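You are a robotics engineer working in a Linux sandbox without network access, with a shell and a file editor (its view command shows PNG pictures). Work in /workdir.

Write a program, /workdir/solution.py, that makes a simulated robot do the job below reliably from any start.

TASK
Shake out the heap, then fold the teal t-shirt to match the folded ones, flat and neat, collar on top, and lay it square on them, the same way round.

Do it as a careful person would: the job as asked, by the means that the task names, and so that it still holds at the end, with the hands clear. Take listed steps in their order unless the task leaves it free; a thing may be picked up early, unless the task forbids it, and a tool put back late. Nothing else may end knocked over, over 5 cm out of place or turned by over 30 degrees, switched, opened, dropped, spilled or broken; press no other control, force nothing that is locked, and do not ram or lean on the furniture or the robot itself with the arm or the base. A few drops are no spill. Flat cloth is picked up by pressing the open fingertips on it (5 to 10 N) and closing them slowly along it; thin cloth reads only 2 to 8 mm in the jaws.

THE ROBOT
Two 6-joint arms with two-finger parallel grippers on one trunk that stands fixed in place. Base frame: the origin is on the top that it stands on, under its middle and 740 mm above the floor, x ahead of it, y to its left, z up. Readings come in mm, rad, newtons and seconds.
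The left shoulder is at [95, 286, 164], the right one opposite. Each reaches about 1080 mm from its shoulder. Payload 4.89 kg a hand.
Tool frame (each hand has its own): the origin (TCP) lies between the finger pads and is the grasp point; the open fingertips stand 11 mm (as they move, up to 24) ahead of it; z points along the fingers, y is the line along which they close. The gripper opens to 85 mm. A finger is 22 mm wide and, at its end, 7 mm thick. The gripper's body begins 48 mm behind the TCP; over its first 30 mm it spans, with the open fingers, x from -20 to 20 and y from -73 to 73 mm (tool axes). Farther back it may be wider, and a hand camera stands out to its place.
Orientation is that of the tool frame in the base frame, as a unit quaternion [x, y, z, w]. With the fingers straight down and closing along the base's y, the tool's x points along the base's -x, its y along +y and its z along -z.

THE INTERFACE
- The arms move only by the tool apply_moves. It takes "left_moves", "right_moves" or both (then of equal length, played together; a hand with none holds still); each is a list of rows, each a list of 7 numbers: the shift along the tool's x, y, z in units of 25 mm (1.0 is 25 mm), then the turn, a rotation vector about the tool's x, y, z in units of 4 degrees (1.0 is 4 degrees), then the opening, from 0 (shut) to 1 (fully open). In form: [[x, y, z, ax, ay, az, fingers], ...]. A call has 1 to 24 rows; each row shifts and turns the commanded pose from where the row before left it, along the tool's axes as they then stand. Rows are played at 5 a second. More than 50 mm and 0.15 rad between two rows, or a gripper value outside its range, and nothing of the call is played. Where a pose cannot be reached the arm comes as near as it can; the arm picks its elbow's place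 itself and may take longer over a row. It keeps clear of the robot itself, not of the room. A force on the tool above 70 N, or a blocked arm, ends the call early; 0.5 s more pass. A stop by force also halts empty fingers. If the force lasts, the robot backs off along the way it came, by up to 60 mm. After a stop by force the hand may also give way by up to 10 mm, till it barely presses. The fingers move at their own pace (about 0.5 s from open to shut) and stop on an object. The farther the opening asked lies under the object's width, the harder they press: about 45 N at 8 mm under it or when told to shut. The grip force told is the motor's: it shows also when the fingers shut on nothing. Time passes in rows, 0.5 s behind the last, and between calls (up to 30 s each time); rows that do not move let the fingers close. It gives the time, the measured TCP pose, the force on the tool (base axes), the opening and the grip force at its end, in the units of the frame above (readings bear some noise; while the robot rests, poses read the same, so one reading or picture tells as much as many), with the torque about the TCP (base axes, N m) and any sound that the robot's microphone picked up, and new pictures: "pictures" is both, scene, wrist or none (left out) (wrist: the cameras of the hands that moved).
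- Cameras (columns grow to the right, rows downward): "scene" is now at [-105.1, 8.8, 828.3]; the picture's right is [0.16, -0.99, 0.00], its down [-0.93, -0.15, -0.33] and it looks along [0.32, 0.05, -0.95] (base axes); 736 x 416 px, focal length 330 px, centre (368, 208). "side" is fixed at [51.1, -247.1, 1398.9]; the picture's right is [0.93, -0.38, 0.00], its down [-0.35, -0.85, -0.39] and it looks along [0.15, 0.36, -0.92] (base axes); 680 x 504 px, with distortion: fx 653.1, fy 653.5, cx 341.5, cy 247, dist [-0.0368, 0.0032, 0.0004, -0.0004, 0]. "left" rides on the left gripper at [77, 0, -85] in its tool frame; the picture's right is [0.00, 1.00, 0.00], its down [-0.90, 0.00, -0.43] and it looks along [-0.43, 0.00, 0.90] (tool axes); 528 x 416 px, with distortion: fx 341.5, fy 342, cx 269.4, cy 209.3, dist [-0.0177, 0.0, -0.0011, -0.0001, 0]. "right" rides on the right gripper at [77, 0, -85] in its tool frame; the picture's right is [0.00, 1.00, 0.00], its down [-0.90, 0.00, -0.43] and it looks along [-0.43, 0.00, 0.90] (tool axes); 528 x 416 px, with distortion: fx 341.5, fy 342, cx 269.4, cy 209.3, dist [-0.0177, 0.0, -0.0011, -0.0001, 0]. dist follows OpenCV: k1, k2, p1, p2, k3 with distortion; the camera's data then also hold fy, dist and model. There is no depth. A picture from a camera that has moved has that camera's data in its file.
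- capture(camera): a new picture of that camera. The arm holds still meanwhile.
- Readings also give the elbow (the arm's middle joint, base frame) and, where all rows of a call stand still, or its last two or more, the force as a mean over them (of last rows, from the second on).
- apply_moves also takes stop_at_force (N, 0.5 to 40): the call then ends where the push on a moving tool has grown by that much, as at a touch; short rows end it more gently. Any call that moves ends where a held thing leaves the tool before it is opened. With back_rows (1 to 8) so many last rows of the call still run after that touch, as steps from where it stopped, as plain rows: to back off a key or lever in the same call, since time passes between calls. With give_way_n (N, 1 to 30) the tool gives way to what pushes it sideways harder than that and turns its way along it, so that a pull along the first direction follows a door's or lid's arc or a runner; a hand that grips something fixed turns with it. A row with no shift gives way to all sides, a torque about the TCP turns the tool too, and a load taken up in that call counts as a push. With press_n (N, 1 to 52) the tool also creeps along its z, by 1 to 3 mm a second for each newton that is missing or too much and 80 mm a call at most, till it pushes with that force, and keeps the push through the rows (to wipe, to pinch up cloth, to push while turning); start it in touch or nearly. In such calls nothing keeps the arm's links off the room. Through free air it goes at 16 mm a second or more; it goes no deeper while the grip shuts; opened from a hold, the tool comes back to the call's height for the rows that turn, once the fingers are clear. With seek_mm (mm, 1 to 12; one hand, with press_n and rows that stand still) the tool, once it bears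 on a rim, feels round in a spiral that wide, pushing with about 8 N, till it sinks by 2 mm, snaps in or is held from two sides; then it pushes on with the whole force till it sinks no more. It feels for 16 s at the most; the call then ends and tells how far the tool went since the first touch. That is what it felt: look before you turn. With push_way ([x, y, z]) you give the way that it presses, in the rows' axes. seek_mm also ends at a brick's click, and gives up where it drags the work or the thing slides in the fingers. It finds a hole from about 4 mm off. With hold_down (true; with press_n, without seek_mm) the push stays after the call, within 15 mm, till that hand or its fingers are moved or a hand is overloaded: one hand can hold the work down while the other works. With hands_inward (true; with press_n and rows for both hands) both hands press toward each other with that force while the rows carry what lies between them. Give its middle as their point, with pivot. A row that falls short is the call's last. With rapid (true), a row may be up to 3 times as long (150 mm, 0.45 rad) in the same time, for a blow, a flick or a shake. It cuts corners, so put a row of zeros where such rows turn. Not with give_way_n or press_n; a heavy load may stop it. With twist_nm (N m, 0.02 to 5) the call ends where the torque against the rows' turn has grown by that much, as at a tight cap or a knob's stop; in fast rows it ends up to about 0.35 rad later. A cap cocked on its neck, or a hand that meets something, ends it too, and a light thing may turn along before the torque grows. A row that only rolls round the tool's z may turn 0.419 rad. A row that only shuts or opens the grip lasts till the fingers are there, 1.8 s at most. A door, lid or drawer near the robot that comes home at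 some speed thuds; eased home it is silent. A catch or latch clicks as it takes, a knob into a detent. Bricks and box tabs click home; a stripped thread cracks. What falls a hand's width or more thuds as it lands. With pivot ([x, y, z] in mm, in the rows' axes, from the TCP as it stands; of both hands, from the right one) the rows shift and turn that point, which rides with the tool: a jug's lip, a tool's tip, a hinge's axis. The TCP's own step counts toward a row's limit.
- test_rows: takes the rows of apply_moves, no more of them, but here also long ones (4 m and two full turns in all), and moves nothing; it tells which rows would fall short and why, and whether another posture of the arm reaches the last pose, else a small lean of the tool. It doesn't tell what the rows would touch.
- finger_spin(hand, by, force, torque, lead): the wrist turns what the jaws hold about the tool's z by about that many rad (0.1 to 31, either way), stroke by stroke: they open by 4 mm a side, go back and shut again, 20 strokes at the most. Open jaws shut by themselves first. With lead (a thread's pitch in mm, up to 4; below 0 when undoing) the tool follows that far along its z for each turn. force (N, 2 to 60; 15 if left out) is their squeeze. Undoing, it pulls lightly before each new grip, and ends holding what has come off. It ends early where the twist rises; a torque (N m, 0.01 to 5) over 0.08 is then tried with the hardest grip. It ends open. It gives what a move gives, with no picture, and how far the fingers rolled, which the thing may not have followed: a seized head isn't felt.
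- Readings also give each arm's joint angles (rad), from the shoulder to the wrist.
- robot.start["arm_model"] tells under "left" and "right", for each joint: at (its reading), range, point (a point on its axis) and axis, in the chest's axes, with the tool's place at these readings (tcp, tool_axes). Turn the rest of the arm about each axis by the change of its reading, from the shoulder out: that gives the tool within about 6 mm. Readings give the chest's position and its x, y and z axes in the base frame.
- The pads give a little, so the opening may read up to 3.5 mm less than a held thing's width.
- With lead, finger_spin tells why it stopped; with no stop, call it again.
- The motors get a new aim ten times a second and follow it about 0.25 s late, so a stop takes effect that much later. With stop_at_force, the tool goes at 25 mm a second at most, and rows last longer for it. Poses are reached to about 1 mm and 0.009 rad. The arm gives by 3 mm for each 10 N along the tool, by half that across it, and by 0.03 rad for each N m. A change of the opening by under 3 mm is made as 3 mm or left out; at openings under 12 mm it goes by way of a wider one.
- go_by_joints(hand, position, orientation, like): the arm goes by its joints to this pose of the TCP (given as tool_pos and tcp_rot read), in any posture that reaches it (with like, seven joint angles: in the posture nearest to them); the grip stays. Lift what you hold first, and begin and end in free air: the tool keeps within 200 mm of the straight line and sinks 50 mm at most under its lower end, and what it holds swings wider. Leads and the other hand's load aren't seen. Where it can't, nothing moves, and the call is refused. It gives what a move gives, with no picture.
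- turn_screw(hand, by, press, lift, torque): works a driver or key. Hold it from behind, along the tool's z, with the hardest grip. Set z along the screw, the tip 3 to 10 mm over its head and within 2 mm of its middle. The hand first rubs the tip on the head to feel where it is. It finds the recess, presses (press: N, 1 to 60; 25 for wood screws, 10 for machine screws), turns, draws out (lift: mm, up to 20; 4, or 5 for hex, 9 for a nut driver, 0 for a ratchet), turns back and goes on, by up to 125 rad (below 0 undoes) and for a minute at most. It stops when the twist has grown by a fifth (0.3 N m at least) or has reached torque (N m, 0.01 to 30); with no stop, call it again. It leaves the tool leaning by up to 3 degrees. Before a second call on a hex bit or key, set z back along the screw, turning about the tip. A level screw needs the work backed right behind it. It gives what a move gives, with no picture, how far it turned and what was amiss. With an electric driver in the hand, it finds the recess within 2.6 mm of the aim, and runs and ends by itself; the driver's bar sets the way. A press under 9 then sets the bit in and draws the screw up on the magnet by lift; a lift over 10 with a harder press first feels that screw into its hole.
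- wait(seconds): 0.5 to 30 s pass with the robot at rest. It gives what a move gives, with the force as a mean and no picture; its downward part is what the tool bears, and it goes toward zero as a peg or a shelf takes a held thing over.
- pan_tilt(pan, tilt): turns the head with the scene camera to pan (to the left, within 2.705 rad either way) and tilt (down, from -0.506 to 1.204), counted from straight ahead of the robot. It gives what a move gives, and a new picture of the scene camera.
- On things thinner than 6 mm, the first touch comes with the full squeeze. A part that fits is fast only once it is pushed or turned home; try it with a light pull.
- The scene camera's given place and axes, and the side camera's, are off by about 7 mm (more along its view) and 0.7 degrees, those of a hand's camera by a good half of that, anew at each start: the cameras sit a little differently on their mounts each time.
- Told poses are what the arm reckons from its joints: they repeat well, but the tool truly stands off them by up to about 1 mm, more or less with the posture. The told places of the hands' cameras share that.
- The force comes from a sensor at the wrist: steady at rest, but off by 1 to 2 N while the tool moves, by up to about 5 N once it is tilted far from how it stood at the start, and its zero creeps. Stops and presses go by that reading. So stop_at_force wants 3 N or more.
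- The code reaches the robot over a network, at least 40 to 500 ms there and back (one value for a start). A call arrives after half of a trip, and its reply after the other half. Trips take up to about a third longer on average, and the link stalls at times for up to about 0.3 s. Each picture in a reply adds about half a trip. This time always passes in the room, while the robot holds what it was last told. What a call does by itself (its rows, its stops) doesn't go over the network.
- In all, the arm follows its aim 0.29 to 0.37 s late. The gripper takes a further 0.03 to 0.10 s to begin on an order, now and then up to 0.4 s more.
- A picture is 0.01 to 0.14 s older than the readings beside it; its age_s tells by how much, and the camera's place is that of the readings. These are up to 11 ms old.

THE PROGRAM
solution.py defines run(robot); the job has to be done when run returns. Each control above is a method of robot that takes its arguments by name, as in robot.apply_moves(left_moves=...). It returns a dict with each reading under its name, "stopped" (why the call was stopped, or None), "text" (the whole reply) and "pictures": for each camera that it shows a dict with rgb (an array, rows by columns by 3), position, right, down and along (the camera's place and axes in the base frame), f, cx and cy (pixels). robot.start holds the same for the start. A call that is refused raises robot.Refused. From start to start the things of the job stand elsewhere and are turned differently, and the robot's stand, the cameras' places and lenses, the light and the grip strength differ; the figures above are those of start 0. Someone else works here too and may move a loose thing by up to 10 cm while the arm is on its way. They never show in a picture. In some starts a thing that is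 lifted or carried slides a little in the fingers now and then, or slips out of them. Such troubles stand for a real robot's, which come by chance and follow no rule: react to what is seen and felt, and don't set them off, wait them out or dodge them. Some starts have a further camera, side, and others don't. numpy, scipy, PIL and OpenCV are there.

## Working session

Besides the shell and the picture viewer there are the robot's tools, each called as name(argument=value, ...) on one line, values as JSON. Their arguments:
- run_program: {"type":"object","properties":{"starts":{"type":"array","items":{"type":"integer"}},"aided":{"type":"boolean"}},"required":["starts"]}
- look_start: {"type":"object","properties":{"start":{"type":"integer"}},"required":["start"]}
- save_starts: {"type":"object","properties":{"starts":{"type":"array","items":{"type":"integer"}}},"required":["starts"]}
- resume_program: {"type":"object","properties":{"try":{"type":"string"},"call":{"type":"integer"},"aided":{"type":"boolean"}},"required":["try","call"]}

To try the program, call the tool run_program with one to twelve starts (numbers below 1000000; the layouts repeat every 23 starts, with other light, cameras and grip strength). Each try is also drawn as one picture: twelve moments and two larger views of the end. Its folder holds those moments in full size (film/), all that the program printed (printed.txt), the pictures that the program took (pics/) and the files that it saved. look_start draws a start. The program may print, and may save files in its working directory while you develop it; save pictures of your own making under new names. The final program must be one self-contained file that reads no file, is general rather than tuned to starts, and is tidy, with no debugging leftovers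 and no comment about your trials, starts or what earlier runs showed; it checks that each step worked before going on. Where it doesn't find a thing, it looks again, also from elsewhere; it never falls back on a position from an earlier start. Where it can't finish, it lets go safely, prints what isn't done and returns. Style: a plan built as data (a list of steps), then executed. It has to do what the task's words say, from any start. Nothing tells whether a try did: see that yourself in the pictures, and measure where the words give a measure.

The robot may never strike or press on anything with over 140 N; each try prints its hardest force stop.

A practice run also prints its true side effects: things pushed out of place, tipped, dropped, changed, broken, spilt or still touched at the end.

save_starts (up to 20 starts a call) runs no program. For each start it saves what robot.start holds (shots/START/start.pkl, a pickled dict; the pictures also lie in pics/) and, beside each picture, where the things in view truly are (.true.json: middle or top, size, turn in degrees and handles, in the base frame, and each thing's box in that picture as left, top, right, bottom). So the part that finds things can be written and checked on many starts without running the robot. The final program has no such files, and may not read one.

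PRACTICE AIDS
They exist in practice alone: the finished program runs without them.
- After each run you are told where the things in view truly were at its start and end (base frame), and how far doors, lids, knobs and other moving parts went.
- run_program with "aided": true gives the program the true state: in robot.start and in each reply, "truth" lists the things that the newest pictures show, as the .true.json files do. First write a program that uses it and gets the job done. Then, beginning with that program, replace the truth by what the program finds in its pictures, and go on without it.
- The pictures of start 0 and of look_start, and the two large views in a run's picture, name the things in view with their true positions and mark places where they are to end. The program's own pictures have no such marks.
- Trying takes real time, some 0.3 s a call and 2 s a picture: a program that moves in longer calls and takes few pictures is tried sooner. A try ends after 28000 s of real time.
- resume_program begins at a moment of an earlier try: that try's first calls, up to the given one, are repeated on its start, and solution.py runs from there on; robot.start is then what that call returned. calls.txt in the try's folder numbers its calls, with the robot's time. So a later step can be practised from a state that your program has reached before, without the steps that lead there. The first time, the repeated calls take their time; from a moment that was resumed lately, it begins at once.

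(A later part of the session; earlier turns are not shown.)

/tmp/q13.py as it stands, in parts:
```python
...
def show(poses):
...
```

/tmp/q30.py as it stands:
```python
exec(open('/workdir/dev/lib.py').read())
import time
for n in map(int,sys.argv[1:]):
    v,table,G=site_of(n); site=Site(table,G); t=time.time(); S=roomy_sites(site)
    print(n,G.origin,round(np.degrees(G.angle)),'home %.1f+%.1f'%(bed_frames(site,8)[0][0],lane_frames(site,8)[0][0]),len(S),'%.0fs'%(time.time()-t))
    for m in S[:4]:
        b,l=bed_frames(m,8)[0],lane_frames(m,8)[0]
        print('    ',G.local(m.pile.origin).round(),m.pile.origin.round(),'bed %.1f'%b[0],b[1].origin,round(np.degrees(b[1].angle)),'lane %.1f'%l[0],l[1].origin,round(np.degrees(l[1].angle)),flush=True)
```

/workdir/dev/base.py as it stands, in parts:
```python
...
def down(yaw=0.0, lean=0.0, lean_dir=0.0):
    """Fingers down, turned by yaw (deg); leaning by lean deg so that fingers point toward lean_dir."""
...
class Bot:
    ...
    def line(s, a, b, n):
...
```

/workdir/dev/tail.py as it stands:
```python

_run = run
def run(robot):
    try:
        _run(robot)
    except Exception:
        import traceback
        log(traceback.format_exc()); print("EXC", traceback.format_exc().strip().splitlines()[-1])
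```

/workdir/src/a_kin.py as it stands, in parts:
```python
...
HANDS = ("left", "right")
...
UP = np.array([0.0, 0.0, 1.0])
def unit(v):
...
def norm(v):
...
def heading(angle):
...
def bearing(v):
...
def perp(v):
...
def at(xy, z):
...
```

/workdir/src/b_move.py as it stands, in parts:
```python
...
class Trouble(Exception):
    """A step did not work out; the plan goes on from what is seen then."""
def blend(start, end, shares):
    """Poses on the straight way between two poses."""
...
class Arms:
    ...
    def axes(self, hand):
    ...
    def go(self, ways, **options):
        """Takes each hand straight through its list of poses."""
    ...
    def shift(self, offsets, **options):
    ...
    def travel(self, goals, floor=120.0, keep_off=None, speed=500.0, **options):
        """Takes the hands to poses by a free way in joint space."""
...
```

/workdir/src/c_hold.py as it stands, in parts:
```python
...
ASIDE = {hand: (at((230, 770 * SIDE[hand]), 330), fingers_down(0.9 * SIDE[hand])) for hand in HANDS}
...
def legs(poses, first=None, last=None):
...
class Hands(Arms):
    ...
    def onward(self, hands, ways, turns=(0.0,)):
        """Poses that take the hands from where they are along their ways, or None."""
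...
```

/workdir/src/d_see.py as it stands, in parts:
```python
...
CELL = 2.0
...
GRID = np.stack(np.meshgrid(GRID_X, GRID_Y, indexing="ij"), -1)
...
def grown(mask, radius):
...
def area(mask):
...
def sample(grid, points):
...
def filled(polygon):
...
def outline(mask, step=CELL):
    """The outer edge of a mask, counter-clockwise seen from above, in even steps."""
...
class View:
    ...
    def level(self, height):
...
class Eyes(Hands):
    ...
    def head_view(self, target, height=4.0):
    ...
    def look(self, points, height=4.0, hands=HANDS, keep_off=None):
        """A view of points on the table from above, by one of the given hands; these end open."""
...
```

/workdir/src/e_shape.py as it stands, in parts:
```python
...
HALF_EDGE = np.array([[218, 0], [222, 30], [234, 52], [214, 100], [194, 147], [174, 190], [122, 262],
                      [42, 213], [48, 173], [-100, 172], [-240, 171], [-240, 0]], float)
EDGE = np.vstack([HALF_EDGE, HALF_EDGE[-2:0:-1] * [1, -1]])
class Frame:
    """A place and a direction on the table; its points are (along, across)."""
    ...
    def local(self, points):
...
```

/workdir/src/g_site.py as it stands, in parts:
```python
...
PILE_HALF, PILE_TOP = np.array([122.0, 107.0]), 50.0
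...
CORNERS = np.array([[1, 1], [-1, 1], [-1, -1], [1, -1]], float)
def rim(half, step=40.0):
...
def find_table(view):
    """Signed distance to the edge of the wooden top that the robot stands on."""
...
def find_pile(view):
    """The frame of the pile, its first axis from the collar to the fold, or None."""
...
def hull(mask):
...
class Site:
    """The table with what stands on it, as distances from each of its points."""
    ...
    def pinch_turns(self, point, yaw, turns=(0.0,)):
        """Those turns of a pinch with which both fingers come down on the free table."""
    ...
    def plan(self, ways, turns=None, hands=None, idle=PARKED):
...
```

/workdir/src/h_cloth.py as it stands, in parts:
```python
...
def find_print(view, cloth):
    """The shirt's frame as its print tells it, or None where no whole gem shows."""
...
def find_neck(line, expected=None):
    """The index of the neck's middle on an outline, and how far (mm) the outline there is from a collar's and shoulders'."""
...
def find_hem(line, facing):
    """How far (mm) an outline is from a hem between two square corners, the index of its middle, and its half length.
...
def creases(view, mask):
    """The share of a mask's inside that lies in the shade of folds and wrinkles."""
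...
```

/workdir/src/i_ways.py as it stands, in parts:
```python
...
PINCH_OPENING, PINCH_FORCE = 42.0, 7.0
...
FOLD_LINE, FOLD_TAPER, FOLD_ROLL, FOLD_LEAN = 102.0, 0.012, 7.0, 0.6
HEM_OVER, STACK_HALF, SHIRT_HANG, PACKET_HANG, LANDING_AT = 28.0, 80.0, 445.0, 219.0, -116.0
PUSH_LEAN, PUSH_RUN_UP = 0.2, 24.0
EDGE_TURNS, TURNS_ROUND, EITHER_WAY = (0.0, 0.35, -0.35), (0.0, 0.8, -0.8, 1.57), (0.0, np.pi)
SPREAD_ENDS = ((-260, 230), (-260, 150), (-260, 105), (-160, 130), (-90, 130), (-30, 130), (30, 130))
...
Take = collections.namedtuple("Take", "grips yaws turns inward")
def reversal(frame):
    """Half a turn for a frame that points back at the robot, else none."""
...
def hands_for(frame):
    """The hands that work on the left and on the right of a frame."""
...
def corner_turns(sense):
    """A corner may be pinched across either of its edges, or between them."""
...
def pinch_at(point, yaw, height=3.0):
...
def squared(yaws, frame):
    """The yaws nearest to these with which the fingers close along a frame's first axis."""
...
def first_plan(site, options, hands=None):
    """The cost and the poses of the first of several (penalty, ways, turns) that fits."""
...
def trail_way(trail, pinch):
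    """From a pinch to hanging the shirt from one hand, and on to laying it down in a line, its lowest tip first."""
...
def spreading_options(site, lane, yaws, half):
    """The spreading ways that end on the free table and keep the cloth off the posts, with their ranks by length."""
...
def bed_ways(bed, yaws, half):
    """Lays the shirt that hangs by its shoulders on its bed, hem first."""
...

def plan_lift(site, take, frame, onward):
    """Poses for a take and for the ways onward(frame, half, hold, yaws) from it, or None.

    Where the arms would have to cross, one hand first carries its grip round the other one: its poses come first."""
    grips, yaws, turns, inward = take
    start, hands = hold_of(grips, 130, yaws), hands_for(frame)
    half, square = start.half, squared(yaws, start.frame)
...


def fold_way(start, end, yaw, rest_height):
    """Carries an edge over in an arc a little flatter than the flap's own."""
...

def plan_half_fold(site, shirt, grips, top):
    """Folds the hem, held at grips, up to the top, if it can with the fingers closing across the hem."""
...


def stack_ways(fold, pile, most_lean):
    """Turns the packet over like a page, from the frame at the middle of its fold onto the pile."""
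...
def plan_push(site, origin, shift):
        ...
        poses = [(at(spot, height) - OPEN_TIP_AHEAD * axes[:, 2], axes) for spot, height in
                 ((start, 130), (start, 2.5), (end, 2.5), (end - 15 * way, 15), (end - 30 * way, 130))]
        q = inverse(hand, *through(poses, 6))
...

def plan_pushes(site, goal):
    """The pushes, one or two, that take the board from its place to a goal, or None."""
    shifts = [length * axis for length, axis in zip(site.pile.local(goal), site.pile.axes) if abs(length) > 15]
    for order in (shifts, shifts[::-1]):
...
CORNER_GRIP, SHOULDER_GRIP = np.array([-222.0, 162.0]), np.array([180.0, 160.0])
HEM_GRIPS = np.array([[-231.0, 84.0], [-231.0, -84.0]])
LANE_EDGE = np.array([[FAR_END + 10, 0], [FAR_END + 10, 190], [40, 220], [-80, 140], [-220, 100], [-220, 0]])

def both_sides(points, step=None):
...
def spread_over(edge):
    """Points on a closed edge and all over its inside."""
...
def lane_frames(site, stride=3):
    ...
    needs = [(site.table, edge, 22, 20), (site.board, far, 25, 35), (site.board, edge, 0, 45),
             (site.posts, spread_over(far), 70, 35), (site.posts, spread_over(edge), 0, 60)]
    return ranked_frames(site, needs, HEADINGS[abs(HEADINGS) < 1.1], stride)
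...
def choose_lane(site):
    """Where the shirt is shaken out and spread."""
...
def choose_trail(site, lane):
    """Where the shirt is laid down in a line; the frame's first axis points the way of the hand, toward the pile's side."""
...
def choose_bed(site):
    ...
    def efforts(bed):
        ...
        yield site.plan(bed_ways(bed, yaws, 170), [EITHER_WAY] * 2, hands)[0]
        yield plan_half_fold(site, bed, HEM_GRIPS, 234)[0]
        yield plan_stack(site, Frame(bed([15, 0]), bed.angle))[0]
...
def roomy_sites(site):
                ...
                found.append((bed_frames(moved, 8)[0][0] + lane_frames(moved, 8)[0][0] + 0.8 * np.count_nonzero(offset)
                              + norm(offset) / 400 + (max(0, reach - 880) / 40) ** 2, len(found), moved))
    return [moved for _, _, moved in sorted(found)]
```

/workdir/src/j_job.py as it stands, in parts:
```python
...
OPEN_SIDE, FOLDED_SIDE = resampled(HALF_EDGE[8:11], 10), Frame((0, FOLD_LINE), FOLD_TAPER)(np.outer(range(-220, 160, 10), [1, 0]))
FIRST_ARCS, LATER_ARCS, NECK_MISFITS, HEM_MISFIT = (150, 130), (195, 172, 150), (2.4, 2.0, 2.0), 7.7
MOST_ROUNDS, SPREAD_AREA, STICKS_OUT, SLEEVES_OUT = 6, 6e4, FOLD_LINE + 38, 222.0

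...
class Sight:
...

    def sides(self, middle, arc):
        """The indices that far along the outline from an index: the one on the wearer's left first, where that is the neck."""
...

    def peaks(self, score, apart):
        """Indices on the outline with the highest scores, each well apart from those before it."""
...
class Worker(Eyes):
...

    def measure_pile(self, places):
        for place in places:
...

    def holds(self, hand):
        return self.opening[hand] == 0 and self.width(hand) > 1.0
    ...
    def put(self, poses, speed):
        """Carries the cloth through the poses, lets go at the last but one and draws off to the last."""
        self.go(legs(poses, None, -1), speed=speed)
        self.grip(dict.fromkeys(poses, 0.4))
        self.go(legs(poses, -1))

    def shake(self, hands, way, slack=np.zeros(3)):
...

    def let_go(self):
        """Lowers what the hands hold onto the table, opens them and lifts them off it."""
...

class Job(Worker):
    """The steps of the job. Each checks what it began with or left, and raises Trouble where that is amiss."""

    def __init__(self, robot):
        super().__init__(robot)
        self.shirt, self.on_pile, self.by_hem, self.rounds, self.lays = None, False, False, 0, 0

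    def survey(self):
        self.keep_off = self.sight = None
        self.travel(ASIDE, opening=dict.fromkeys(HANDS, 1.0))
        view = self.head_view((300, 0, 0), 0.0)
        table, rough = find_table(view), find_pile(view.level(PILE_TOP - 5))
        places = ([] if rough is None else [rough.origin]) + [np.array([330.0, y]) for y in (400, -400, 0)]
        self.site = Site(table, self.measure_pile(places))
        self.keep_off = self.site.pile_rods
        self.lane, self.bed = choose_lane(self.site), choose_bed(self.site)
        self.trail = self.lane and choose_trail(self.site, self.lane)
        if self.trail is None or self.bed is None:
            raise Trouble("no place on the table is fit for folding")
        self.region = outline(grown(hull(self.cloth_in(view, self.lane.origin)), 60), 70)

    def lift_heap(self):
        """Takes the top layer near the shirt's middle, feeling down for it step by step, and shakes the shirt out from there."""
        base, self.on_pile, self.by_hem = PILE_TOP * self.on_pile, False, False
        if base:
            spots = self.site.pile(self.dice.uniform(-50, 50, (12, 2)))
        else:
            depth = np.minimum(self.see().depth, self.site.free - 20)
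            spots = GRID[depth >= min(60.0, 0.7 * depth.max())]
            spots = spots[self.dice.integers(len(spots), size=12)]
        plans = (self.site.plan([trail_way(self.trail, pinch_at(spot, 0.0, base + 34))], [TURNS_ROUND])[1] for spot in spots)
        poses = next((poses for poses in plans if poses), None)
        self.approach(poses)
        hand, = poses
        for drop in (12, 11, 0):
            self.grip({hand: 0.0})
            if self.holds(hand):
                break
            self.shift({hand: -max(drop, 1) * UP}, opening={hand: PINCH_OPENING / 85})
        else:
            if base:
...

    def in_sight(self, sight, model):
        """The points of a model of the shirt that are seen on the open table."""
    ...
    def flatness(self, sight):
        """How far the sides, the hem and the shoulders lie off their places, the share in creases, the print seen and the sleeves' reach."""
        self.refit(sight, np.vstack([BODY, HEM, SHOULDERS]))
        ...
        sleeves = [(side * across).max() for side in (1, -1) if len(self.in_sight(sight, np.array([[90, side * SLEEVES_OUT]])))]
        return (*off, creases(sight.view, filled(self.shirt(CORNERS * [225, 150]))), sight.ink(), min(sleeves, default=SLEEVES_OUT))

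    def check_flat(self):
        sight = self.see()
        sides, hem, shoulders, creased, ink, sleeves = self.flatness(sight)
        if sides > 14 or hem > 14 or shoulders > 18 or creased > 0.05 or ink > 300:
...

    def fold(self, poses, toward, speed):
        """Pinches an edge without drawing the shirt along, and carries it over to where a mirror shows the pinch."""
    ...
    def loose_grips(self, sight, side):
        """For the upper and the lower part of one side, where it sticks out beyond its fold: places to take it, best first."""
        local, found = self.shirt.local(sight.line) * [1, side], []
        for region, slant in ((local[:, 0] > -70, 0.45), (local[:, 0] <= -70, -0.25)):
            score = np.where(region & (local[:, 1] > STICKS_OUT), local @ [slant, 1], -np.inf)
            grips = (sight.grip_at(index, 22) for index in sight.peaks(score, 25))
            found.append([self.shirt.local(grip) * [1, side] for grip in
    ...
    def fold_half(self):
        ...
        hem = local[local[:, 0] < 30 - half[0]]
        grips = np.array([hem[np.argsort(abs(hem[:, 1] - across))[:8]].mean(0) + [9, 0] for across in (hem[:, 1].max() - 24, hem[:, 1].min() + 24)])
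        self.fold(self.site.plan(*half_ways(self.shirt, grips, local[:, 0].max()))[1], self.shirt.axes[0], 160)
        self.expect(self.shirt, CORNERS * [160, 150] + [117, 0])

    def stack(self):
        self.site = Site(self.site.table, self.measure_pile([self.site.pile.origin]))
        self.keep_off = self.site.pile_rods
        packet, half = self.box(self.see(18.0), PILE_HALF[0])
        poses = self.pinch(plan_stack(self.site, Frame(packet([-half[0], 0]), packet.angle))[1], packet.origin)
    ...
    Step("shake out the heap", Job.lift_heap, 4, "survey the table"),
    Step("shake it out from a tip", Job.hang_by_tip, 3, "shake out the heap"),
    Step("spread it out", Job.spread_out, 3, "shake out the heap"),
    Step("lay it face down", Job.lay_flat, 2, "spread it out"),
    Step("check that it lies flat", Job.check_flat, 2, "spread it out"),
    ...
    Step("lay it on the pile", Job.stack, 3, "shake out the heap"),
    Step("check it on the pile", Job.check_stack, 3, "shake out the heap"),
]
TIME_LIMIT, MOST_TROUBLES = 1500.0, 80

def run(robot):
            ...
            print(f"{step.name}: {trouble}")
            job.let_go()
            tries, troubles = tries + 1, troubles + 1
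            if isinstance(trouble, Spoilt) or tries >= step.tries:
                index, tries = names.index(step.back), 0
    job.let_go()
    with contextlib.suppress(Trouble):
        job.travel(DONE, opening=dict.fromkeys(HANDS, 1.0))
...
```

View /workdir/dev/a.png

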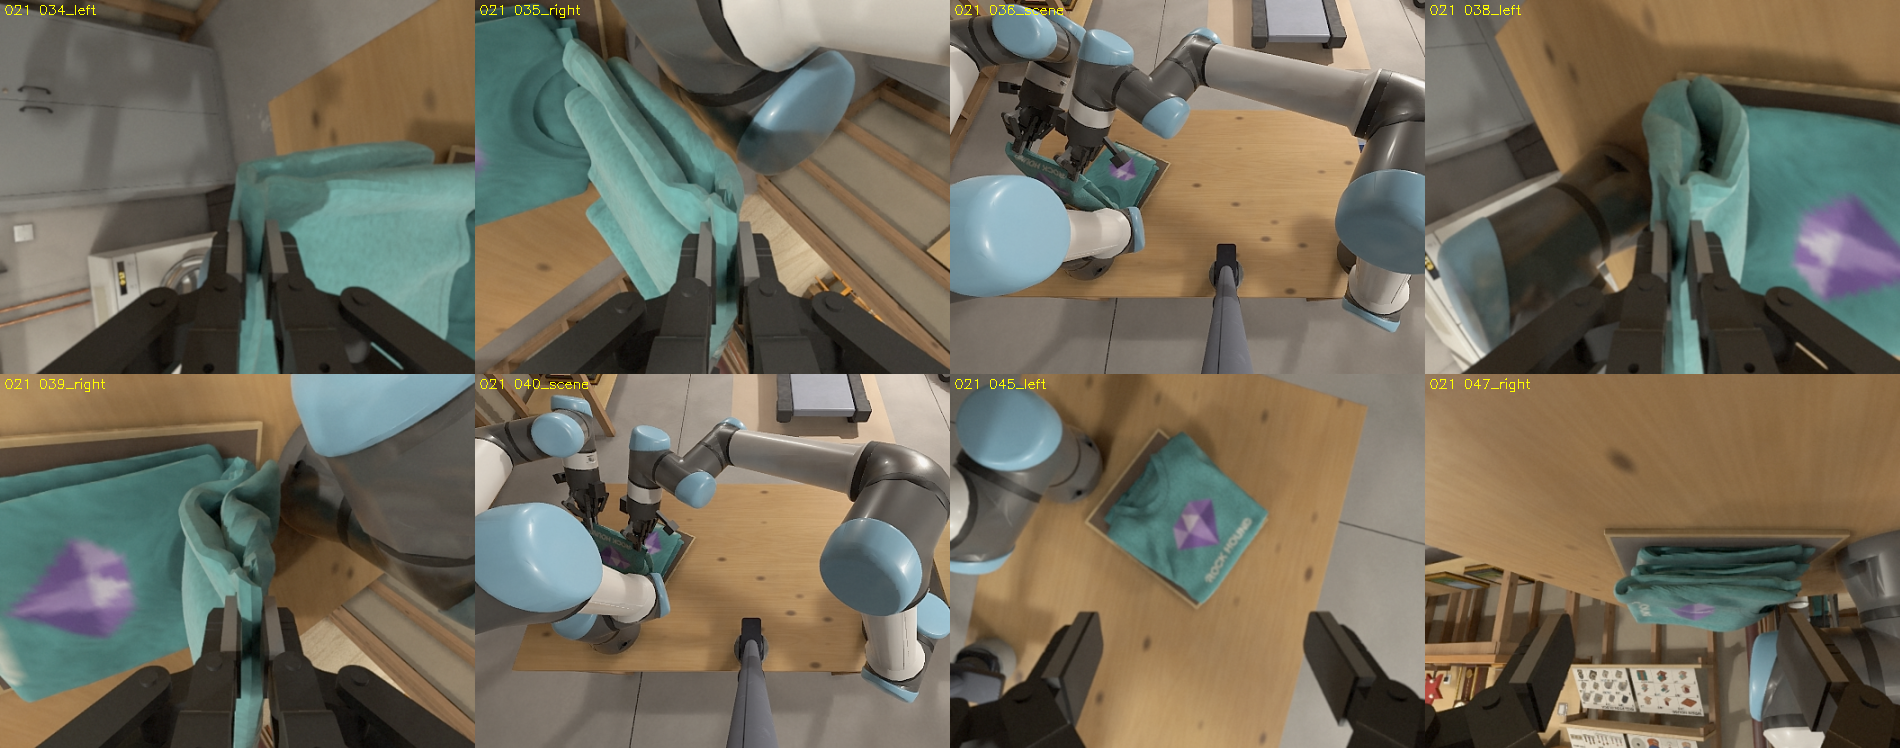

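```bash
cd /workdir; export OMP_NUM_THREADS=1; python3 - <<'EOF'
def sub(f, a, b):
    s = open(f).read(); assert s.count(a) == 1, (f, s.count(a), a); open(f, 'w').write(s.replace(a, b))
def between(f, a, b, new):
    s = open(f).read(); i = s.index(a); j = s.index(b, i); open(f, 'w').write(s[:i] + new + s[j:])
I='src/i_ways.py'; J='src/j_job.py'
between(I, "def plan_half_fold", "def stack_ways", '''def plan_half_fold(site, shirt, corners, top):
    """Folds the hem, pinched near its corners, up to the top."""
    def way(corner, turn, along, inward):
        side = np.sign(corner[1])
        grip = corner + [along, -side * inward]
        return fold_way(shirt(grip), shirt([top + HEM_OVER - along, grip[1]]), shirt.angle + np.pi / 2 - side * turn, 26)

    pairs = sorted((left[0] + right[0], left, right) for left, right in itertools.product(HEM_PINCHES, repeat=2))
    return first_plan(site, ((turns, [way(corner, *pinch) for corner, pinch in zip(corners, pair)], None) for turns, *pair in pairs))


''')
sub(I, "LANDING_AT = 28.0,", "LANDING_AT = 27.0,")
sub(I, "PUSH_LEAN, PUSH_RUN_UP = 0.2, 24.0", "PUSH_LEAN, PUSH_RUN_UP, PUSH_HEIGHT = 0.2, 24.0, 3.4\n# A pinch at the folded hem: its turn, and how far it lies inside the hem and inside the side.\nHEM_PINCHES = ((0.0, 9.0, 24.0), (np.pi / 4, 10.0, 11.0), (np.pi / 2, 13.0, 7.0))")
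sub(I, "(start, 2.5), (end, 2.5)", "(start, PUSH_HEIGHT), (end, PUSH_HEIGHT)")
sub(I, "HEM_GRIPS = np.array([[-231.0, 84.0], [-231.0, -84.0]])\n", "")
sub(I, "plan_half_fold(site, bed, HEM_GRIPS, 234)", "plan_half_fold(site, bed, both_sides([-240.0, 108.0]), 234)")
sub(I, "(site.posts, spread_over(edge), 0, 60)]", "(site.posts, spread_over(edge), 0, 60), (site.posts, both_sides(SPREAD_ENDS[3]), 120, 60)]")
sub(I, "max(0, reach - 880)", "max(0, reach - 950)")
sub(I, '''def plan_pushes(site, goal):
    """The pushes, one or two, that take the board from its place to a goal, or None."""
    shifts = [length * axis for length, axis in zip(site.pile.local(goal), site.pile.axes) if abs(length) > 15]''',
'''def plan_pushes(site, goal, slack=15.0):
    """The pushes, two at most, that take the board from its place to near a goal, or None."""
    shifts = [length * axis for length, axis in zip(site.pile.local(goal), site.pile.axes) if abs(length) > slack]''')
between(I, "def plan_lift", "    grips, yaws, turns, inward = take", '''def plan_lift(site, take, frame, onward):
    """Poses for a take and for the ways onward(frame, half, hold, yaws) from it, or None.

    Where the arms would have to cross and the take has an inward way, one hand first carries its grip round the
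    other one: its poses come first."""
''')

# ---- the job
sub(J, "FIRST_ARCS, LATER_ARCS, NECK_MISFITS, HEM_MISFIT = (150, 130), (195, 172, 150), (2.4, 2.0, 2.0), 7.7\nMOST_ROUNDS, SPREAD_AREA, STICKS_OUT, SLEEVES_OUT = 6, 6e4, FOLD_LINE + 38, 222.0",
"FIRST_ARCS, LATER_ARCS = (150, 130), (195, 172, 150)\nMOST_TOIL, MOST_LAYS, ROPE_AREA, HALF_DIAGONAL, STICKS_OUT, SLEEVES_OUT = 15, 3, 5e4, 264.0, FOLD_LINE + 38, 222.0\n\n# How the shirt last hung: by what, at which half span, over which frame it was laid and where the hands let go.\nHung = collections.namedtuple(\"Hung\", \"by half frame ends\", defaults=(None, None, None))")
between(J, "    def sides(self, middle, arc):", "    def peaks", '''    def face_up(self):
        return self.ink() > 300

    def sides(self, middle, arc, face_up=False):
        """The indices that far along the outline from an index: the one on the wearer's left first, where that is the neck."""
        return [(middle + side * int(arc / CELL)) % len(self.line) for side in ((-1, 1) if face_up else (1, -1))]

''')
between(J, "    def measure_pile(self, places):", "    def holds", '''    def locate_pile(self, table, places, top=PILE_TOP):
        for place in places:
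            pile = measure_pile(self.look(place + rim(PILE_HALF + 45, 60), top - 5))
            if pile is not None:
                self.site = Site(table, pile)
                self.keep_off = self.site.pile_rods
                return
        raise Trouble("the pile is not seen")

''')
sub(J, '''        """Carries the cloth through the poses, lets go at the last but one and draws off to the last."""
        self.go(legs(poses, None, -1), speed=speed)
        self.grip(dict.fromkeys(poses, 0.4))
        self.go(legs(poses, -1))
''', '''        """Carries the cloth through the poses, lets go at the last but one and draws off toward the last."""
        self.go(legs(poses, None, -1), speed=speed)
        self.grip(dict.fromkeys(poses, 0.4))
        with contextlib.suppress(Trouble):
            self.go(legs(poses, -1))
''')
sub(J, '''    def let_go(self):''', '''    def push(self, poses):
        """Sets the open fingertips down beside the board and shoves it along."""
        self.travel({**ASIDE, **{hand: stops[0] for hand, stops in poses.items()}}, 160.0, opening=dict.fromkeys(HANDS, 1.0))
        self.go({hand: [blend(stops[0], stops[1], [0.55])[0][0:1].reshape(3), stops[1][1]] for hand, stops in {}.items()} or legs(poses, 1, 2), stop_at_force=8)
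''' if False else '''    def push(self, poses):
        """Sets the open fingertips down beside the board and shoves it along."""
        (hand, (above, down, *_)), = poses.items()
        self.travel({**ASIDE, hand: above}, 160.0, opening=dict.fromkeys(HANDS, 1.0))
        self.go({hand: [(down[0] + 70 * UP, down[1])]})
        self.go({hand: [down]}, stop_at_force=8)
        landed = self.place(hand)[2] < down[0][2] + 2.5
        if landed:
            self.go(legs(poses, 2, 3), stop_at_force=30)
        self.go({hand: [(place + at((self.place(hand) - poses[hand][2][0])[:2], 0), axes) for place, axes in poses[hand][3:]]})
        if not landed:
            raise Trouble("the fingers do not get down beside the board")

    def let_go(self):''')
between(J, "class Job(Worker):", "    def in_sight", '''class Job(Worker):
    """The steps of the job. Each checks what it began with or left, and raises Trouble where that is amiss."""

    def __init__(self, robot):
        super().__init__(robot)
        self.home = self.aside = self.shirt = self.lift = None
        self.pushed, self.on_pile, self.hung, self.toil, self.lays = False, False, Hung("nothing"), 0, 0

    def choose_places(self, site):
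        self.lane, self.bed = choose_lane(site), choose_bed(site)
        self.trail = self.lane and self.bed and choose_trail(self.site, self.lane)
        return self.trail is not None

    def survey(self):
        self.keep_off = self.sight = None
        self.travel(ASIDE, opening=dict.fromkeys(HANDS, 1.0))
        view = self.head_view((300, 0, 0), 0.0)
        rough = find_pile(view.level(PILE_TOP - 5))
        self.locate_pile(find_table(view), ([] if rough is None else [rough.origin]) + [np.array([330.0, y]) for y in (400, -400, 0)])
        self.home = self.home or self.site.pile
        self.aside = next((site.pile.origin for site in roomy_sites(self.site)[:4] if self.choose_places(site)), None)
        if self.aside is None:
            raise Trouble("no place on the table is fit for folding")
        self.region = outline(grown(hull(self.cloth_in(view, self.lane.origin)), 60), 70)

    def move_board(self, goal, cloth=None):
        """Pushes the board with its pile, square to how it first stood, until it is seen near the goal."""
        for _ in range(5):
            self.locate_pile(self.site.table, [self.site.pile.origin, goal], PILE_TOP + 20 * self.on_pile)
            site = Site(self.site.table, Frame(self.site.pile.origin, self.home.angle))
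            pushes = plan_pushes(site, goal) or plan_pushes(site, goal, 30.0)
            if not pushes:
                return
            (_, (start, axes), (end, _), *_), = pushes[0].values()
            if cloth and sample(cloth.depth, start + np.outer([-46, 46], axes[:, 1])).max() > -8:
                raise Spoilt("the shirt lies where the board has to be pushed")
            self.pushed = True
            self.push(pushes[0])
            self.site = Site(site.table, Frame(site.pile.origin + (end - start)[:2] * (1 - PUSH_RUN_UP / norm(end - start)), site.pile.angle))

    def make_room(self):
        if norm(self.site.pile.origin - self.aside) > 45:
            self.move_board(self.aside, self.see())
            if not self.choose_places(self.site):
                raise Trouble("there is no room for folding")
            self.aside = self.site.pile.origin

    def put_back(self):
        if self.pushed:
            self.move_board(self.home.origin)
            if norm(self.site.pile.origin - self.home.origin) > 35:
                raise Trouble("the board is not back in its place")

    def lift_heap(self):
        """Takes the top layer near the shirt's middle, feeling down for it step by step, and shakes the shirt out from there."""
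        base, self.on_pile = PILE_TOP * self.on_pile, False
        if base:
            spots = self.site.pile(self.dice.uniform(-50, 50, (12, 2)))
        else:
            depth, middle = np.minimum(self.see().depth, self.site.free - 20), GRID[self.see().cloth].mean(0)
            spots = GRID[depth >= min(45.0, 0.7 * depth.max())]
            spots = [spots[np.argmin(norm(spots - middle - self.dice.normal(size=2) * scatter))] for scatter in range(15, 75, 5)]
        plans = (self.site.plan([trail_way(self.trail, pinch_at(spot, 0.0, base + 34))], [TURNS_ROUND])[1] for spot in spots)
        poses = next((poses for poses in plans if poses), None)
        self.approach(poses)
        hand, = poses
        for drop in (12, 11, 0):
            self.grip({hand: 0.0})
            if self.holds(hand):
                break
            self.shift({hand: -max(drop, 1) * UP}, opening={hand: PINCH_OPENING / 85})
        else:
            if base:
                raise Trouble("the shirt is not on the pile")
            self.squeeze(poses)
        self.lay_line(legs(poses, 1))

    def hang_by_tip(self):
        """Shakes the shirt out from the tip that hung lowest, so that it lies with two opposite corners at its ends."""
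        sight = self.see()
        for tip in sight.tips(sight.line @ heading(self.lowest), 5):
            pinch = pinch_at(sight.grip_at(tip), sight.yaw_at(tip))
            turns = self.site.pinch_turns(pinch.tip[:2], pinch.yaw, TURNS_ROUND)
            poses = turns and self.site.plan([trail_way(self.trail, pinch)], [turns])[1]
            if poses:
                self.hung, self.toil, self.lays = Hung("one tip"), 0, 0
                return self.lay_line(self.pinch(poses))
        raise Spoilt("no tip of the shirt can be taken")

    def neck_in(self, sight):
        """The index of the neck on the outline, or None where the shoulders do not show."""
        printed = find_print(sight.view, sight.cloth)
        expected, due = printed and printed(HALF_EDGE[0]), self.hung.by == "hem" or self.hung.frame is self.bed
        if due and not printed:
            along, across = self.hung.frame.local(sight.line).T
            expected = sight.line[np.argmax(along - 2 * abs(across))]
        neck, misfit = find_neck(sight.line, expected)
        width = np.ptp(sight.line @ unit(np.subtract(*sight.line[sight.sides(neck, 110)])))
        return neck if (misfit < 3.2 if due else misfit < 2.4 and area(sight.cloth) > 8e4 and width > 330) else None

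    def shoulder_takes(self, sight, order=1):
        """Takes at the shoulders, if they show; with order 1 the wearer's left one comes first."""
        neck = self.neck_in(sight)
        for arc in () if neck is None else LATER_ARCS if self.lays or area(sight.cloth) > 1.45e5 else FIRST_ARCS:
            spots = sight.sides(neck, order * arc, sight.face_up())
            yaws = [sight.yaw_at(spot) for spot in spots]
            grips = sight.line[spots] + 8 * np.array([perp(heading(yaw)) for yaw in yaws])
            turns = [self.site.pinch_turns(grip, yaw, EDGE_TURNS) for grip, yaw in zip(grips, yaws)]
            if all(turns):
                yield Take(grips, yaws, turns, None)

    def hem_takes(self, sight):
        """Takes at the hem's corners, if it shows: first the one that will leave the shirt with the right face up for its bed."""
        misfit, middle, half = find_hem(sight.line, self.lowest)
        yaw = bearing(sight.line[(middle + 50) % len(sight.line)] - sight.line[middle - 50])
        printed, due = find_print(sight.view, sight.cloth), self.hung.by == "shoulders"
        face_up = sight.face_up() if due else printed is not None and np.sin(printed.angle - yaw) > 0.3
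        grips = np.array([sight.grip_at(index) for index in sight.sides(middle, -half, face_up != bool(reversal(self.bed)))])
        for order, inward in ((1, perp(heading(yaw))), (-1, None)) if misfit < (7.7 if due else 5.0) else ():
            turns = [self.site.pinch_turns(grip, yaw, corner_turns(-np.sign((grip - grips.mean(0)) @ heading(yaw)))) for grip in grips[::order]]
            if all(turns):
                yield Take(grips[::order], [yaw, yaw], turns, inward)

    def tip_takes(self, sight, near):
        """Takes at the tip that hung lowest and at the one farthest from it, or at the nearer one of those last held."""
        pairs = []
        for first, low in enumerate(sight.tips(sight.line @ heading(self.lowest), 3)):
            reach = norm(sight.line - sight.line[low])
            if near:
                reach = -norm(sight.line - self.hung.ends[np.argmin(norm(self.hung.ends - sight.line[low]))])
            pairs += [(first + second, low, other) for second, other in enumerate(sight.tips(reach, 4))]
        for _, *pair in sorted(pairs):
            pair.sort(key=lambda index: -sight.line[index] @ perp(heading(self.lane.angle / 2)))
            grips, yaws = np.array([sight.grip_at(index, 30) for index in pair]), [sight.yaw_at(index) for index in pair]
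            turns = [self.site.pinch_turns(grip, yaw, TURNS_ROUND) for grip, yaw in zip(grips, yaws)]
            if all(turns) and norm(grips[0] - grips[1]) > 130:
                yield Take(grips, yaws, turns, None)

    def takes(self, sight):
        """All takes for spreading the shirt with their names, the most promising first."""
        kinds = [("hem", self.hem_takes(sight)), ("shoulders", self.shoulder_takes(sight, -1)), ("shoulders", self.shoulder_takes(sight))]
        if self.hung.by == "far tips" and self.hung.half < HALF_DIAGONAL:
            kinds.append(("near tips", self.tip_takes(sight, True)))
        kinds.append(("far tips", self.tip_takes(sight, False)))
        return ((name, take) for name, takes in kinds for take in takes)

    def spread_once(self, sight):
        """Takes the shirt with both hands, stretches it, shakes it and spreads it on the lane."""
        for by, take in self.takes(sight):
            lift = plan_lift(self.site, take, self.lane, lane_ways)
            if lift:
                break
        else:
            raise Spoilt("the shirt cannot be taken with both hands")
        self.toil, self.lays = self.toil + (3 if "tips" in by else 1), 0
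        poses = self.take(*lift)
        self.hung = Hung("nothing")
        half = self.hang(poses)
        for share, turns in ((1.0, TURNS_ROUND[:3]), (0.8, TURNS_ROUND[:3]), (0.7, (1.5, -1.5, 2.4, -2.4, 0.0))):
            for _, ways in spreading_options(self.site, self.lane, [self.yaw(hand) for hand in HANDS], share * (half - 8)):
                poses = self.onward(HANDS, ways, turns)
                if poses:
                    self.expect(self.lane, np.vstack([LANE_EDGE, LANE_EDGE[::-1] * [1, -1]]) * [1.12, 1.25])
                    self.lay(poses)
                    by = "far tips" if by == "hem" and not 133 < half < 193 else by
                    self.hung = Hung(by, half, self.lane, np.array([way[-2].tip[:2] for way in ways]))
                    return
        raise Trouble("the arms have no room to spread the shirt")

    def plan_lay(self, sight):
        """Plans the lift by the shoulders that leads onto the bed, and tells whether there is one."""
        lifts = (plan_lift(self.site, take, self.bed, shoulder_ways) for take in self.shoulder_takes(sight) if self.lays < MOST_LAYS)
        self.lift = next((lift for lift in lifts if lift), None)
        return self.lift is not None

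    def spread_out(self):
        """Goes from corners to corners until the shoulders can be taken."""
        while not self.plan_lay(self.see()):
            if self.toil >= MOST_TOIL or ("tips" in self.hung.by and area(self.see().cloth) < ROPE_AREA):
                raise Spoilt("the shirt is still tangled")
            self.spread_once(self.see())

    def lay_flat(self):
        """Takes the shirt by its shoulders, shakes it and lays it face down on its bed."""
        self.toil, self.lays = self.toil + 1, self.lays + 1
        poses, hands, count = self.take(*self.lift), hands_for(self.bed), len(bed_ways(self.bed, (0, 0), 0)[0])
        self.hung = Hung("nothing")
        half = self.hang(legs(poses, None, -count))
        self.expect(self.bed, EDGE * 1.06, np.pi)
        ways = bed_ways(self.bed, squared([self.yaw(hand) for hand in hands], self.bed), half - 6)
        self.lay(self.onward(hands, ways) or legs(poses, -count))
        self.shirt, self.hung = self.bed, Hung("shoulders", half, self.bed)

''')
sub(J, '''creases(sight.view, filled(self.shirt(CORNERS * [225, 150]))), sight.ink(), min(sleeves, default=SLEEVES_OUT))''', '''creases(sight.view, filled(self.shirt(CORNERS * [225, 150]))), min(sleeves, default=SLEEVES_OUT))''')
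sub(J, "the share in creases, the print seen and the sleeves' reach", "the share in creases and the sleeves' reach")
between(J, "        sides, hem, shoulders, creased, ink, sleeves", "    def fold(self", '''        sides, hem, shoulders, creased, sleeves = self.flatness(sight)
        if sides > 14 or hem > 14 or shoulders > 18 or creased > 0.05 or sight.face_up():
            raise Spoilt("the shirt does not lie flat and face down")
        if sleeves < SLEEVES_OUT and self.lays < 2 and self.plan_lay(sight):
            raise Spoilt("a sleeve is rolled in")

''')
sub(J, '''        for region, slant in ((local[:, 0] > -70, 0.45), (local[:, 0] <= -70, -0.25)):
            score = np.where(region & (local[:, 1] > STICKS_OUT), local @ [slant, 1], -np.inf)
''', '''        along, out = local.T
        for region, best, slant in ((along > -70, 112, 0.5), (along <= -70, -260, 0.25)):
            score = np.where(region & (out > STICKS_OUT), out - slant * abs(along - best), -np.inf)
''')
sub(J, "        local, found = self.shirt.local(sight.line) * [1, side], []\n        along, out = local.T\n", "        (along, out), found = (self.shirt.local(sight.line) * [1, side]).T, []\n")
between(J, "        grips = np.array([hem[np.argsort", "        self.expect(self.shirt, CORNERS * [160", '''        corners = [[hem[np.argsort(abs(hem[:, 1] - 0.78 * across))[:8], 0].mean(), across] for across in (hem[:, 1].max(), hem[:, 1].min())]
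        self.fold(plan_half_fold(self.site, self.shirt, np.array(corners), local[:, 0].max())[1], self.shirt.axes[0], 160)
''')
sub(J, '''        self.site = Site(self.site.table, self.measure_pile([self.site.pile.origin]))
        self.keep_off = self.site.pile_rods
''', '''        self.locate_pile(self.site.table, [self.site.pile.origin])
''')
sub(J, '''    Step("shake it out from a tip"''', '''    Step("push the pile aside if room is short", Job.make_room, 3, "shake out the heap"),
    Step("shake it out from a tip"''')
sub(J, '''Job.lay_flat, 2, "spread it out"''', '''Job.lay_flat, 1, "spread it out"''')
sub(J, '''Job.check_stack, 3, "shake out the heap"),
''', '''Job.check_stack, 3, "shake out the heap"),
    Step("push the pile back", Job.put_back, 3, "push the pile back"),
''')
sub(J, '''    job.let_go()
    with contextlib.suppress(Trouble):
''', '''    job.let_go()
    with contextlib.suppress(Trouble):
        if index < len(PLAN):
            job.put_back()
    with contextlib.suppress(Trouble):
''')
EOF
sed -n '/def loose_grips/,/return \[grips/p' src/j_job.py; (python3 /tmp/q30.py 0 2 3 7 8 9  > /tmp/o1.txt 2>&1 &) ; python3 /tmp/q30.py 10 15 17 19 1 13 > /tmp/o2.txt 2>&1; sleep 25; cat /tmp/o1.txt /tmp/o2.txt
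```

```text
    def loose_grips(self, sight, side):
        """For the upper and the lower part of one side, where it sticks out beyond its fold: places to take it, best first."""
        (along, out), found = (self.shirt.local(sight.line) * [1, side]).T, []
        for region, best, slant in ((along > -70, 112, 0.5), (along <= -70, -260, 0.25)):
            score = np.where(region & (out > STICKS_OUT), out - slant * abs(along - best), -np.inf)
            grips = (sight.grip_at(index, 22) for index in sight.peaks(score, 25))
            found.append([self.shirt.local(grip) * [1, side] for grip in
                          itertools.islice((grip for grip in grips if self.site.pinch_turns(grip, self.shirt.angle)), 4)])
        return [grips for grips in found if grips]
0 [539. 343.] -65 home 0.5+0.3 16 13s
     [0. 0.] [539. 343.] bed 0.5 [276.  48.] -55 lane 0.3 [260.  96.] 25
     [-0. 60.] [593. 368.] bed 0.4 [292.  64.] -50 lane 0.2 [276.  96.] 25
     [-60.   0.] [514. 397.] bed 0.4 [292.  80.] -50 lane 0.3 [260.  96.] 25
     [-120.   -0.] [488. 452.] bed 0.3 [292.  96.] -40 lane 0.3 [260.  96.] 25
2 [428. 330.] -58 home 2.1+1.3 21 16s
     [ -0. 120.] [530. 394.] bed 0.4 [276.  80.] -50 lane 0.3 [276. 112.] 30
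     [-180.   -0.] [333. 483.] bed 0.6 [276.  80.] -40 lane 0.4 [308. 112.] -45
     [-0. 60.] [479. 362.] bed 0.6 [260.  80.] -60 lane 0.7 [180.  48.] 15
     [-120.   -0.] [364. 432.] bed 0.8 [276.  64.] -45 lane 0.4 [276.  96.] -50
3 [432. 304.] -54 home 3.5+1.6 18 14s
     [  0. 120.] [529. 375.] bed 0.4 [292.  64.] -50 lane 0.4 [260. 112.] 30
     [ 0. 60.] [481. 339.] bed 0.6 [276.  48.] -55 lane 0.7 [180.  48.] 15
     [  0. 180.] [578. 410.] bed 0.3 [308.  80.] -45 lane 0.3 [276. 112.] 25
     [-60. 120.] [494. 423.] bed 0.3 [308.  80.] -45 lane 0.4 [292.  96.] -50
7 [459. 195.] -63 home 9.4+2.1 14 11s
     [  0. 120.] [566. 249.] bed 0.9 [244.  64.] -70 lane 0.5 [228.  96.] 25
     [-180.  120.] [484. 410.] bed 0.3 [292.  80.] -45 lane 0.4 [292.  96.] -50
     [-60. 180.] [592. 330.] bed 0.5 [276.  64.] -55 lane 0.3 [276. 112.] 25
     [-120.  120.] [511. 356.] bed 0.5 [276.  64.] -55 lane 0.5 [228.  96.] 25
8 [516. 322.] -52 home 0.6+0.7 16 12s
     [0. 0.] [516. 322.] bed 0.6 [276.  48.] -55 lane 0.7 [196.  48.] 15
     [-0. 60.] [563. 359.] bed 0.4 [276.  64.] -55 lane 0.3 [260.  96.] 25
     [-120.    0.] [442. 417.] bed 0.3 [308.  64.] -45 lane 0.4 [324.  96.] -45
     [-180.    0.] [405. 464.] bed 0.3 [308.  80.] -40 lane 0.3 [324.  96.] -45
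9 [521. 280.] -32 home 0.9+0.9 4 4s
     [-0. 60.] [553. 331.] bed 0.4 [292.  64.] -50 lane 0.4 [276.  96.] -50
     [0. 0.] [521. 280.] bed 0.9 [276.  48.] -50 lane 0.9 [244.  64.] -55
     [60. -0.] [572. 248.] bed 0.6 [260.  48.] -60 lane 0.7 [180.  48.] 15
     [60. 60.] [604. 299.] bed 0.4 [292.  64.] -50 lane 0.4 [276.  96.] -50
10 [334. 252.] -18 home 22.5+3.6 5 5s
     [ -0. 240.] [408. 480.] bed 0.3 [292.  80.] -45 lane 0.4 [308. 112.] -45
     [ -0. 180.] [390. 423.] bed 1.0 [244. 112.] -35 lane 0.4 [292.  96.] -50
     [ -0. 120.] [371. 366.] bed 6.1 [292.  96.] -30 lane 0.7 [244.  80.] -55
     [ 0. 60.] [353. 309.] bed 22.4 [244. -80.] 45 lane 2.0 [212.  48.] -55
15 [435. 225.] -38 home 15.1+2.1 18 14s
     [ -0. 180.] [546. 367.] bed 0.3 [292.  64.] -50 lane 0.4 [308.  96.] -50
     [ -0. 120.] [509. 320.] bed 0.6 [260.  64.] -55 lane 0.6 [260.  80.] -55
     [ -0. 240.] [583. 414.] bed 0.3 [308.  96.] -40 lane 0.2 [276.  96.] 25
     [120. 180.] [640. 293.] bed 0.3 [292.  64.] -50 lane 0.2 [276.  96.] 25
17 [433. 185.] -47 home 18.1+2.8 17 14s
     [ -0. 240.] [609. 349.] bed 0.3 [292.  80.] -50 lane 0.2 [276.  96.] 25
     [  0. 180.] [565. 308.] bed 0.5 [276.  48.] -55 lane 0.5 [260.  80.] -55
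     [ 60. 240.] [649. 305.] bed 0.3 [292.  80.] -50 lane 0.2 [276.  96.] 25
     [-60. 240.] [568. 393.] bed 0.3 [292.  80.] -50 lane 0.2 [276.  96.] 25
19 [483. 198.] -41 home 8.4+2.4 17 13s
     [ -0. 180.] [601. 334.] bed 0.4 [292.  64.] -45 lane 0.3 [260.  96.] 25
     [  0. 120.] [562. 289.] bed 0.6 [260.  64.] -60 lane 0.5 [260.  80.] -55
     [ 60. 180.] [646. 294.] bed 0.4 [292.  64.] -45 lane 0.3 [276. 112.] 25
     [-60. 180.] [556. 373.] bed 0.4 [292.  64.] -45 lane 0.4 [292.  96.] -50
1 [312. 255.] 12 home 1.0+0.7 1 1s
     [0. 0.] [312. 255.] bed 1.0 [ 244. -208.] -30 lane 0.7 [228. -80.] -20
13 [359. 317.] -11 home 0.5+0.2 3 3s
     [0. 0.] [359. 317.] bed 0.5 [ 260. -112.] 35 lane 0.2 [276. -48.] -10
     [-0. 60.] [370. 376.] bed 0.5 [ 260. -112.] 35 lane 0.0 [292.   0.] 0
     [  0. 120.] [382. 435.] bed 0.5 [ 260. -112.] 35 lane 0.0 [292.   0.] 0
```

```bash
cd /workdir; ls; ls src dev; wc -l src/*; cat dev/mk.sh; cat dev/v.py
```

```text
__pycache__
dev
pics
runs
shots
solution.py
src
start0
dev:
a.png
b.png
base.py
caps.py
data.py
dbg.py
e1.py
e10.py
e2.py
e3.py
e4.py
e5.py
e6.py
e7.py
e8.py
e9.py
kin.py
lib.py
mk.sh
mock.py
mont.py
o0.png
o1.png
old1
old2
old3
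old4
oshow.py
planshow.py
r1.py
replay.py
res.py
show.py
t1.py
t10.py
t11.py
t12.py
t13.py
t14.py
t15.py
t2.py
t3.py
t4.py
t5.py
t6.py
t7.py
t8.py
t9.py
tail.py
util.py
v.py
v2.py
v3.py
v4.py
v5.py
v6.py
wshow.py
x_base.py
x_fold.py

src:
a_kin.py
b_move.py
c_hold.py
d_see.py
e_shape.py
g_site.py
h_cloth.py
i_ways.py
j_job.py
  170 src/a_kin.py
  185 src/b_move.py
  171 src/c_hold.py
  199 src/d_see.py
   42 src/e_shape.py
   85 src/g_site.py
   80 src/h_cloth.py
  370 src/i_ways.py
  559 src/j_job.py
 1861 total
#!/bin/bash
cd /workdir; cat src/[a-y]_*.py dev/dbg.py "$@" dev/tail.py > solution.py; python3 -m py_compile solution.py && date
TIME_LIMIT = 500.0
```

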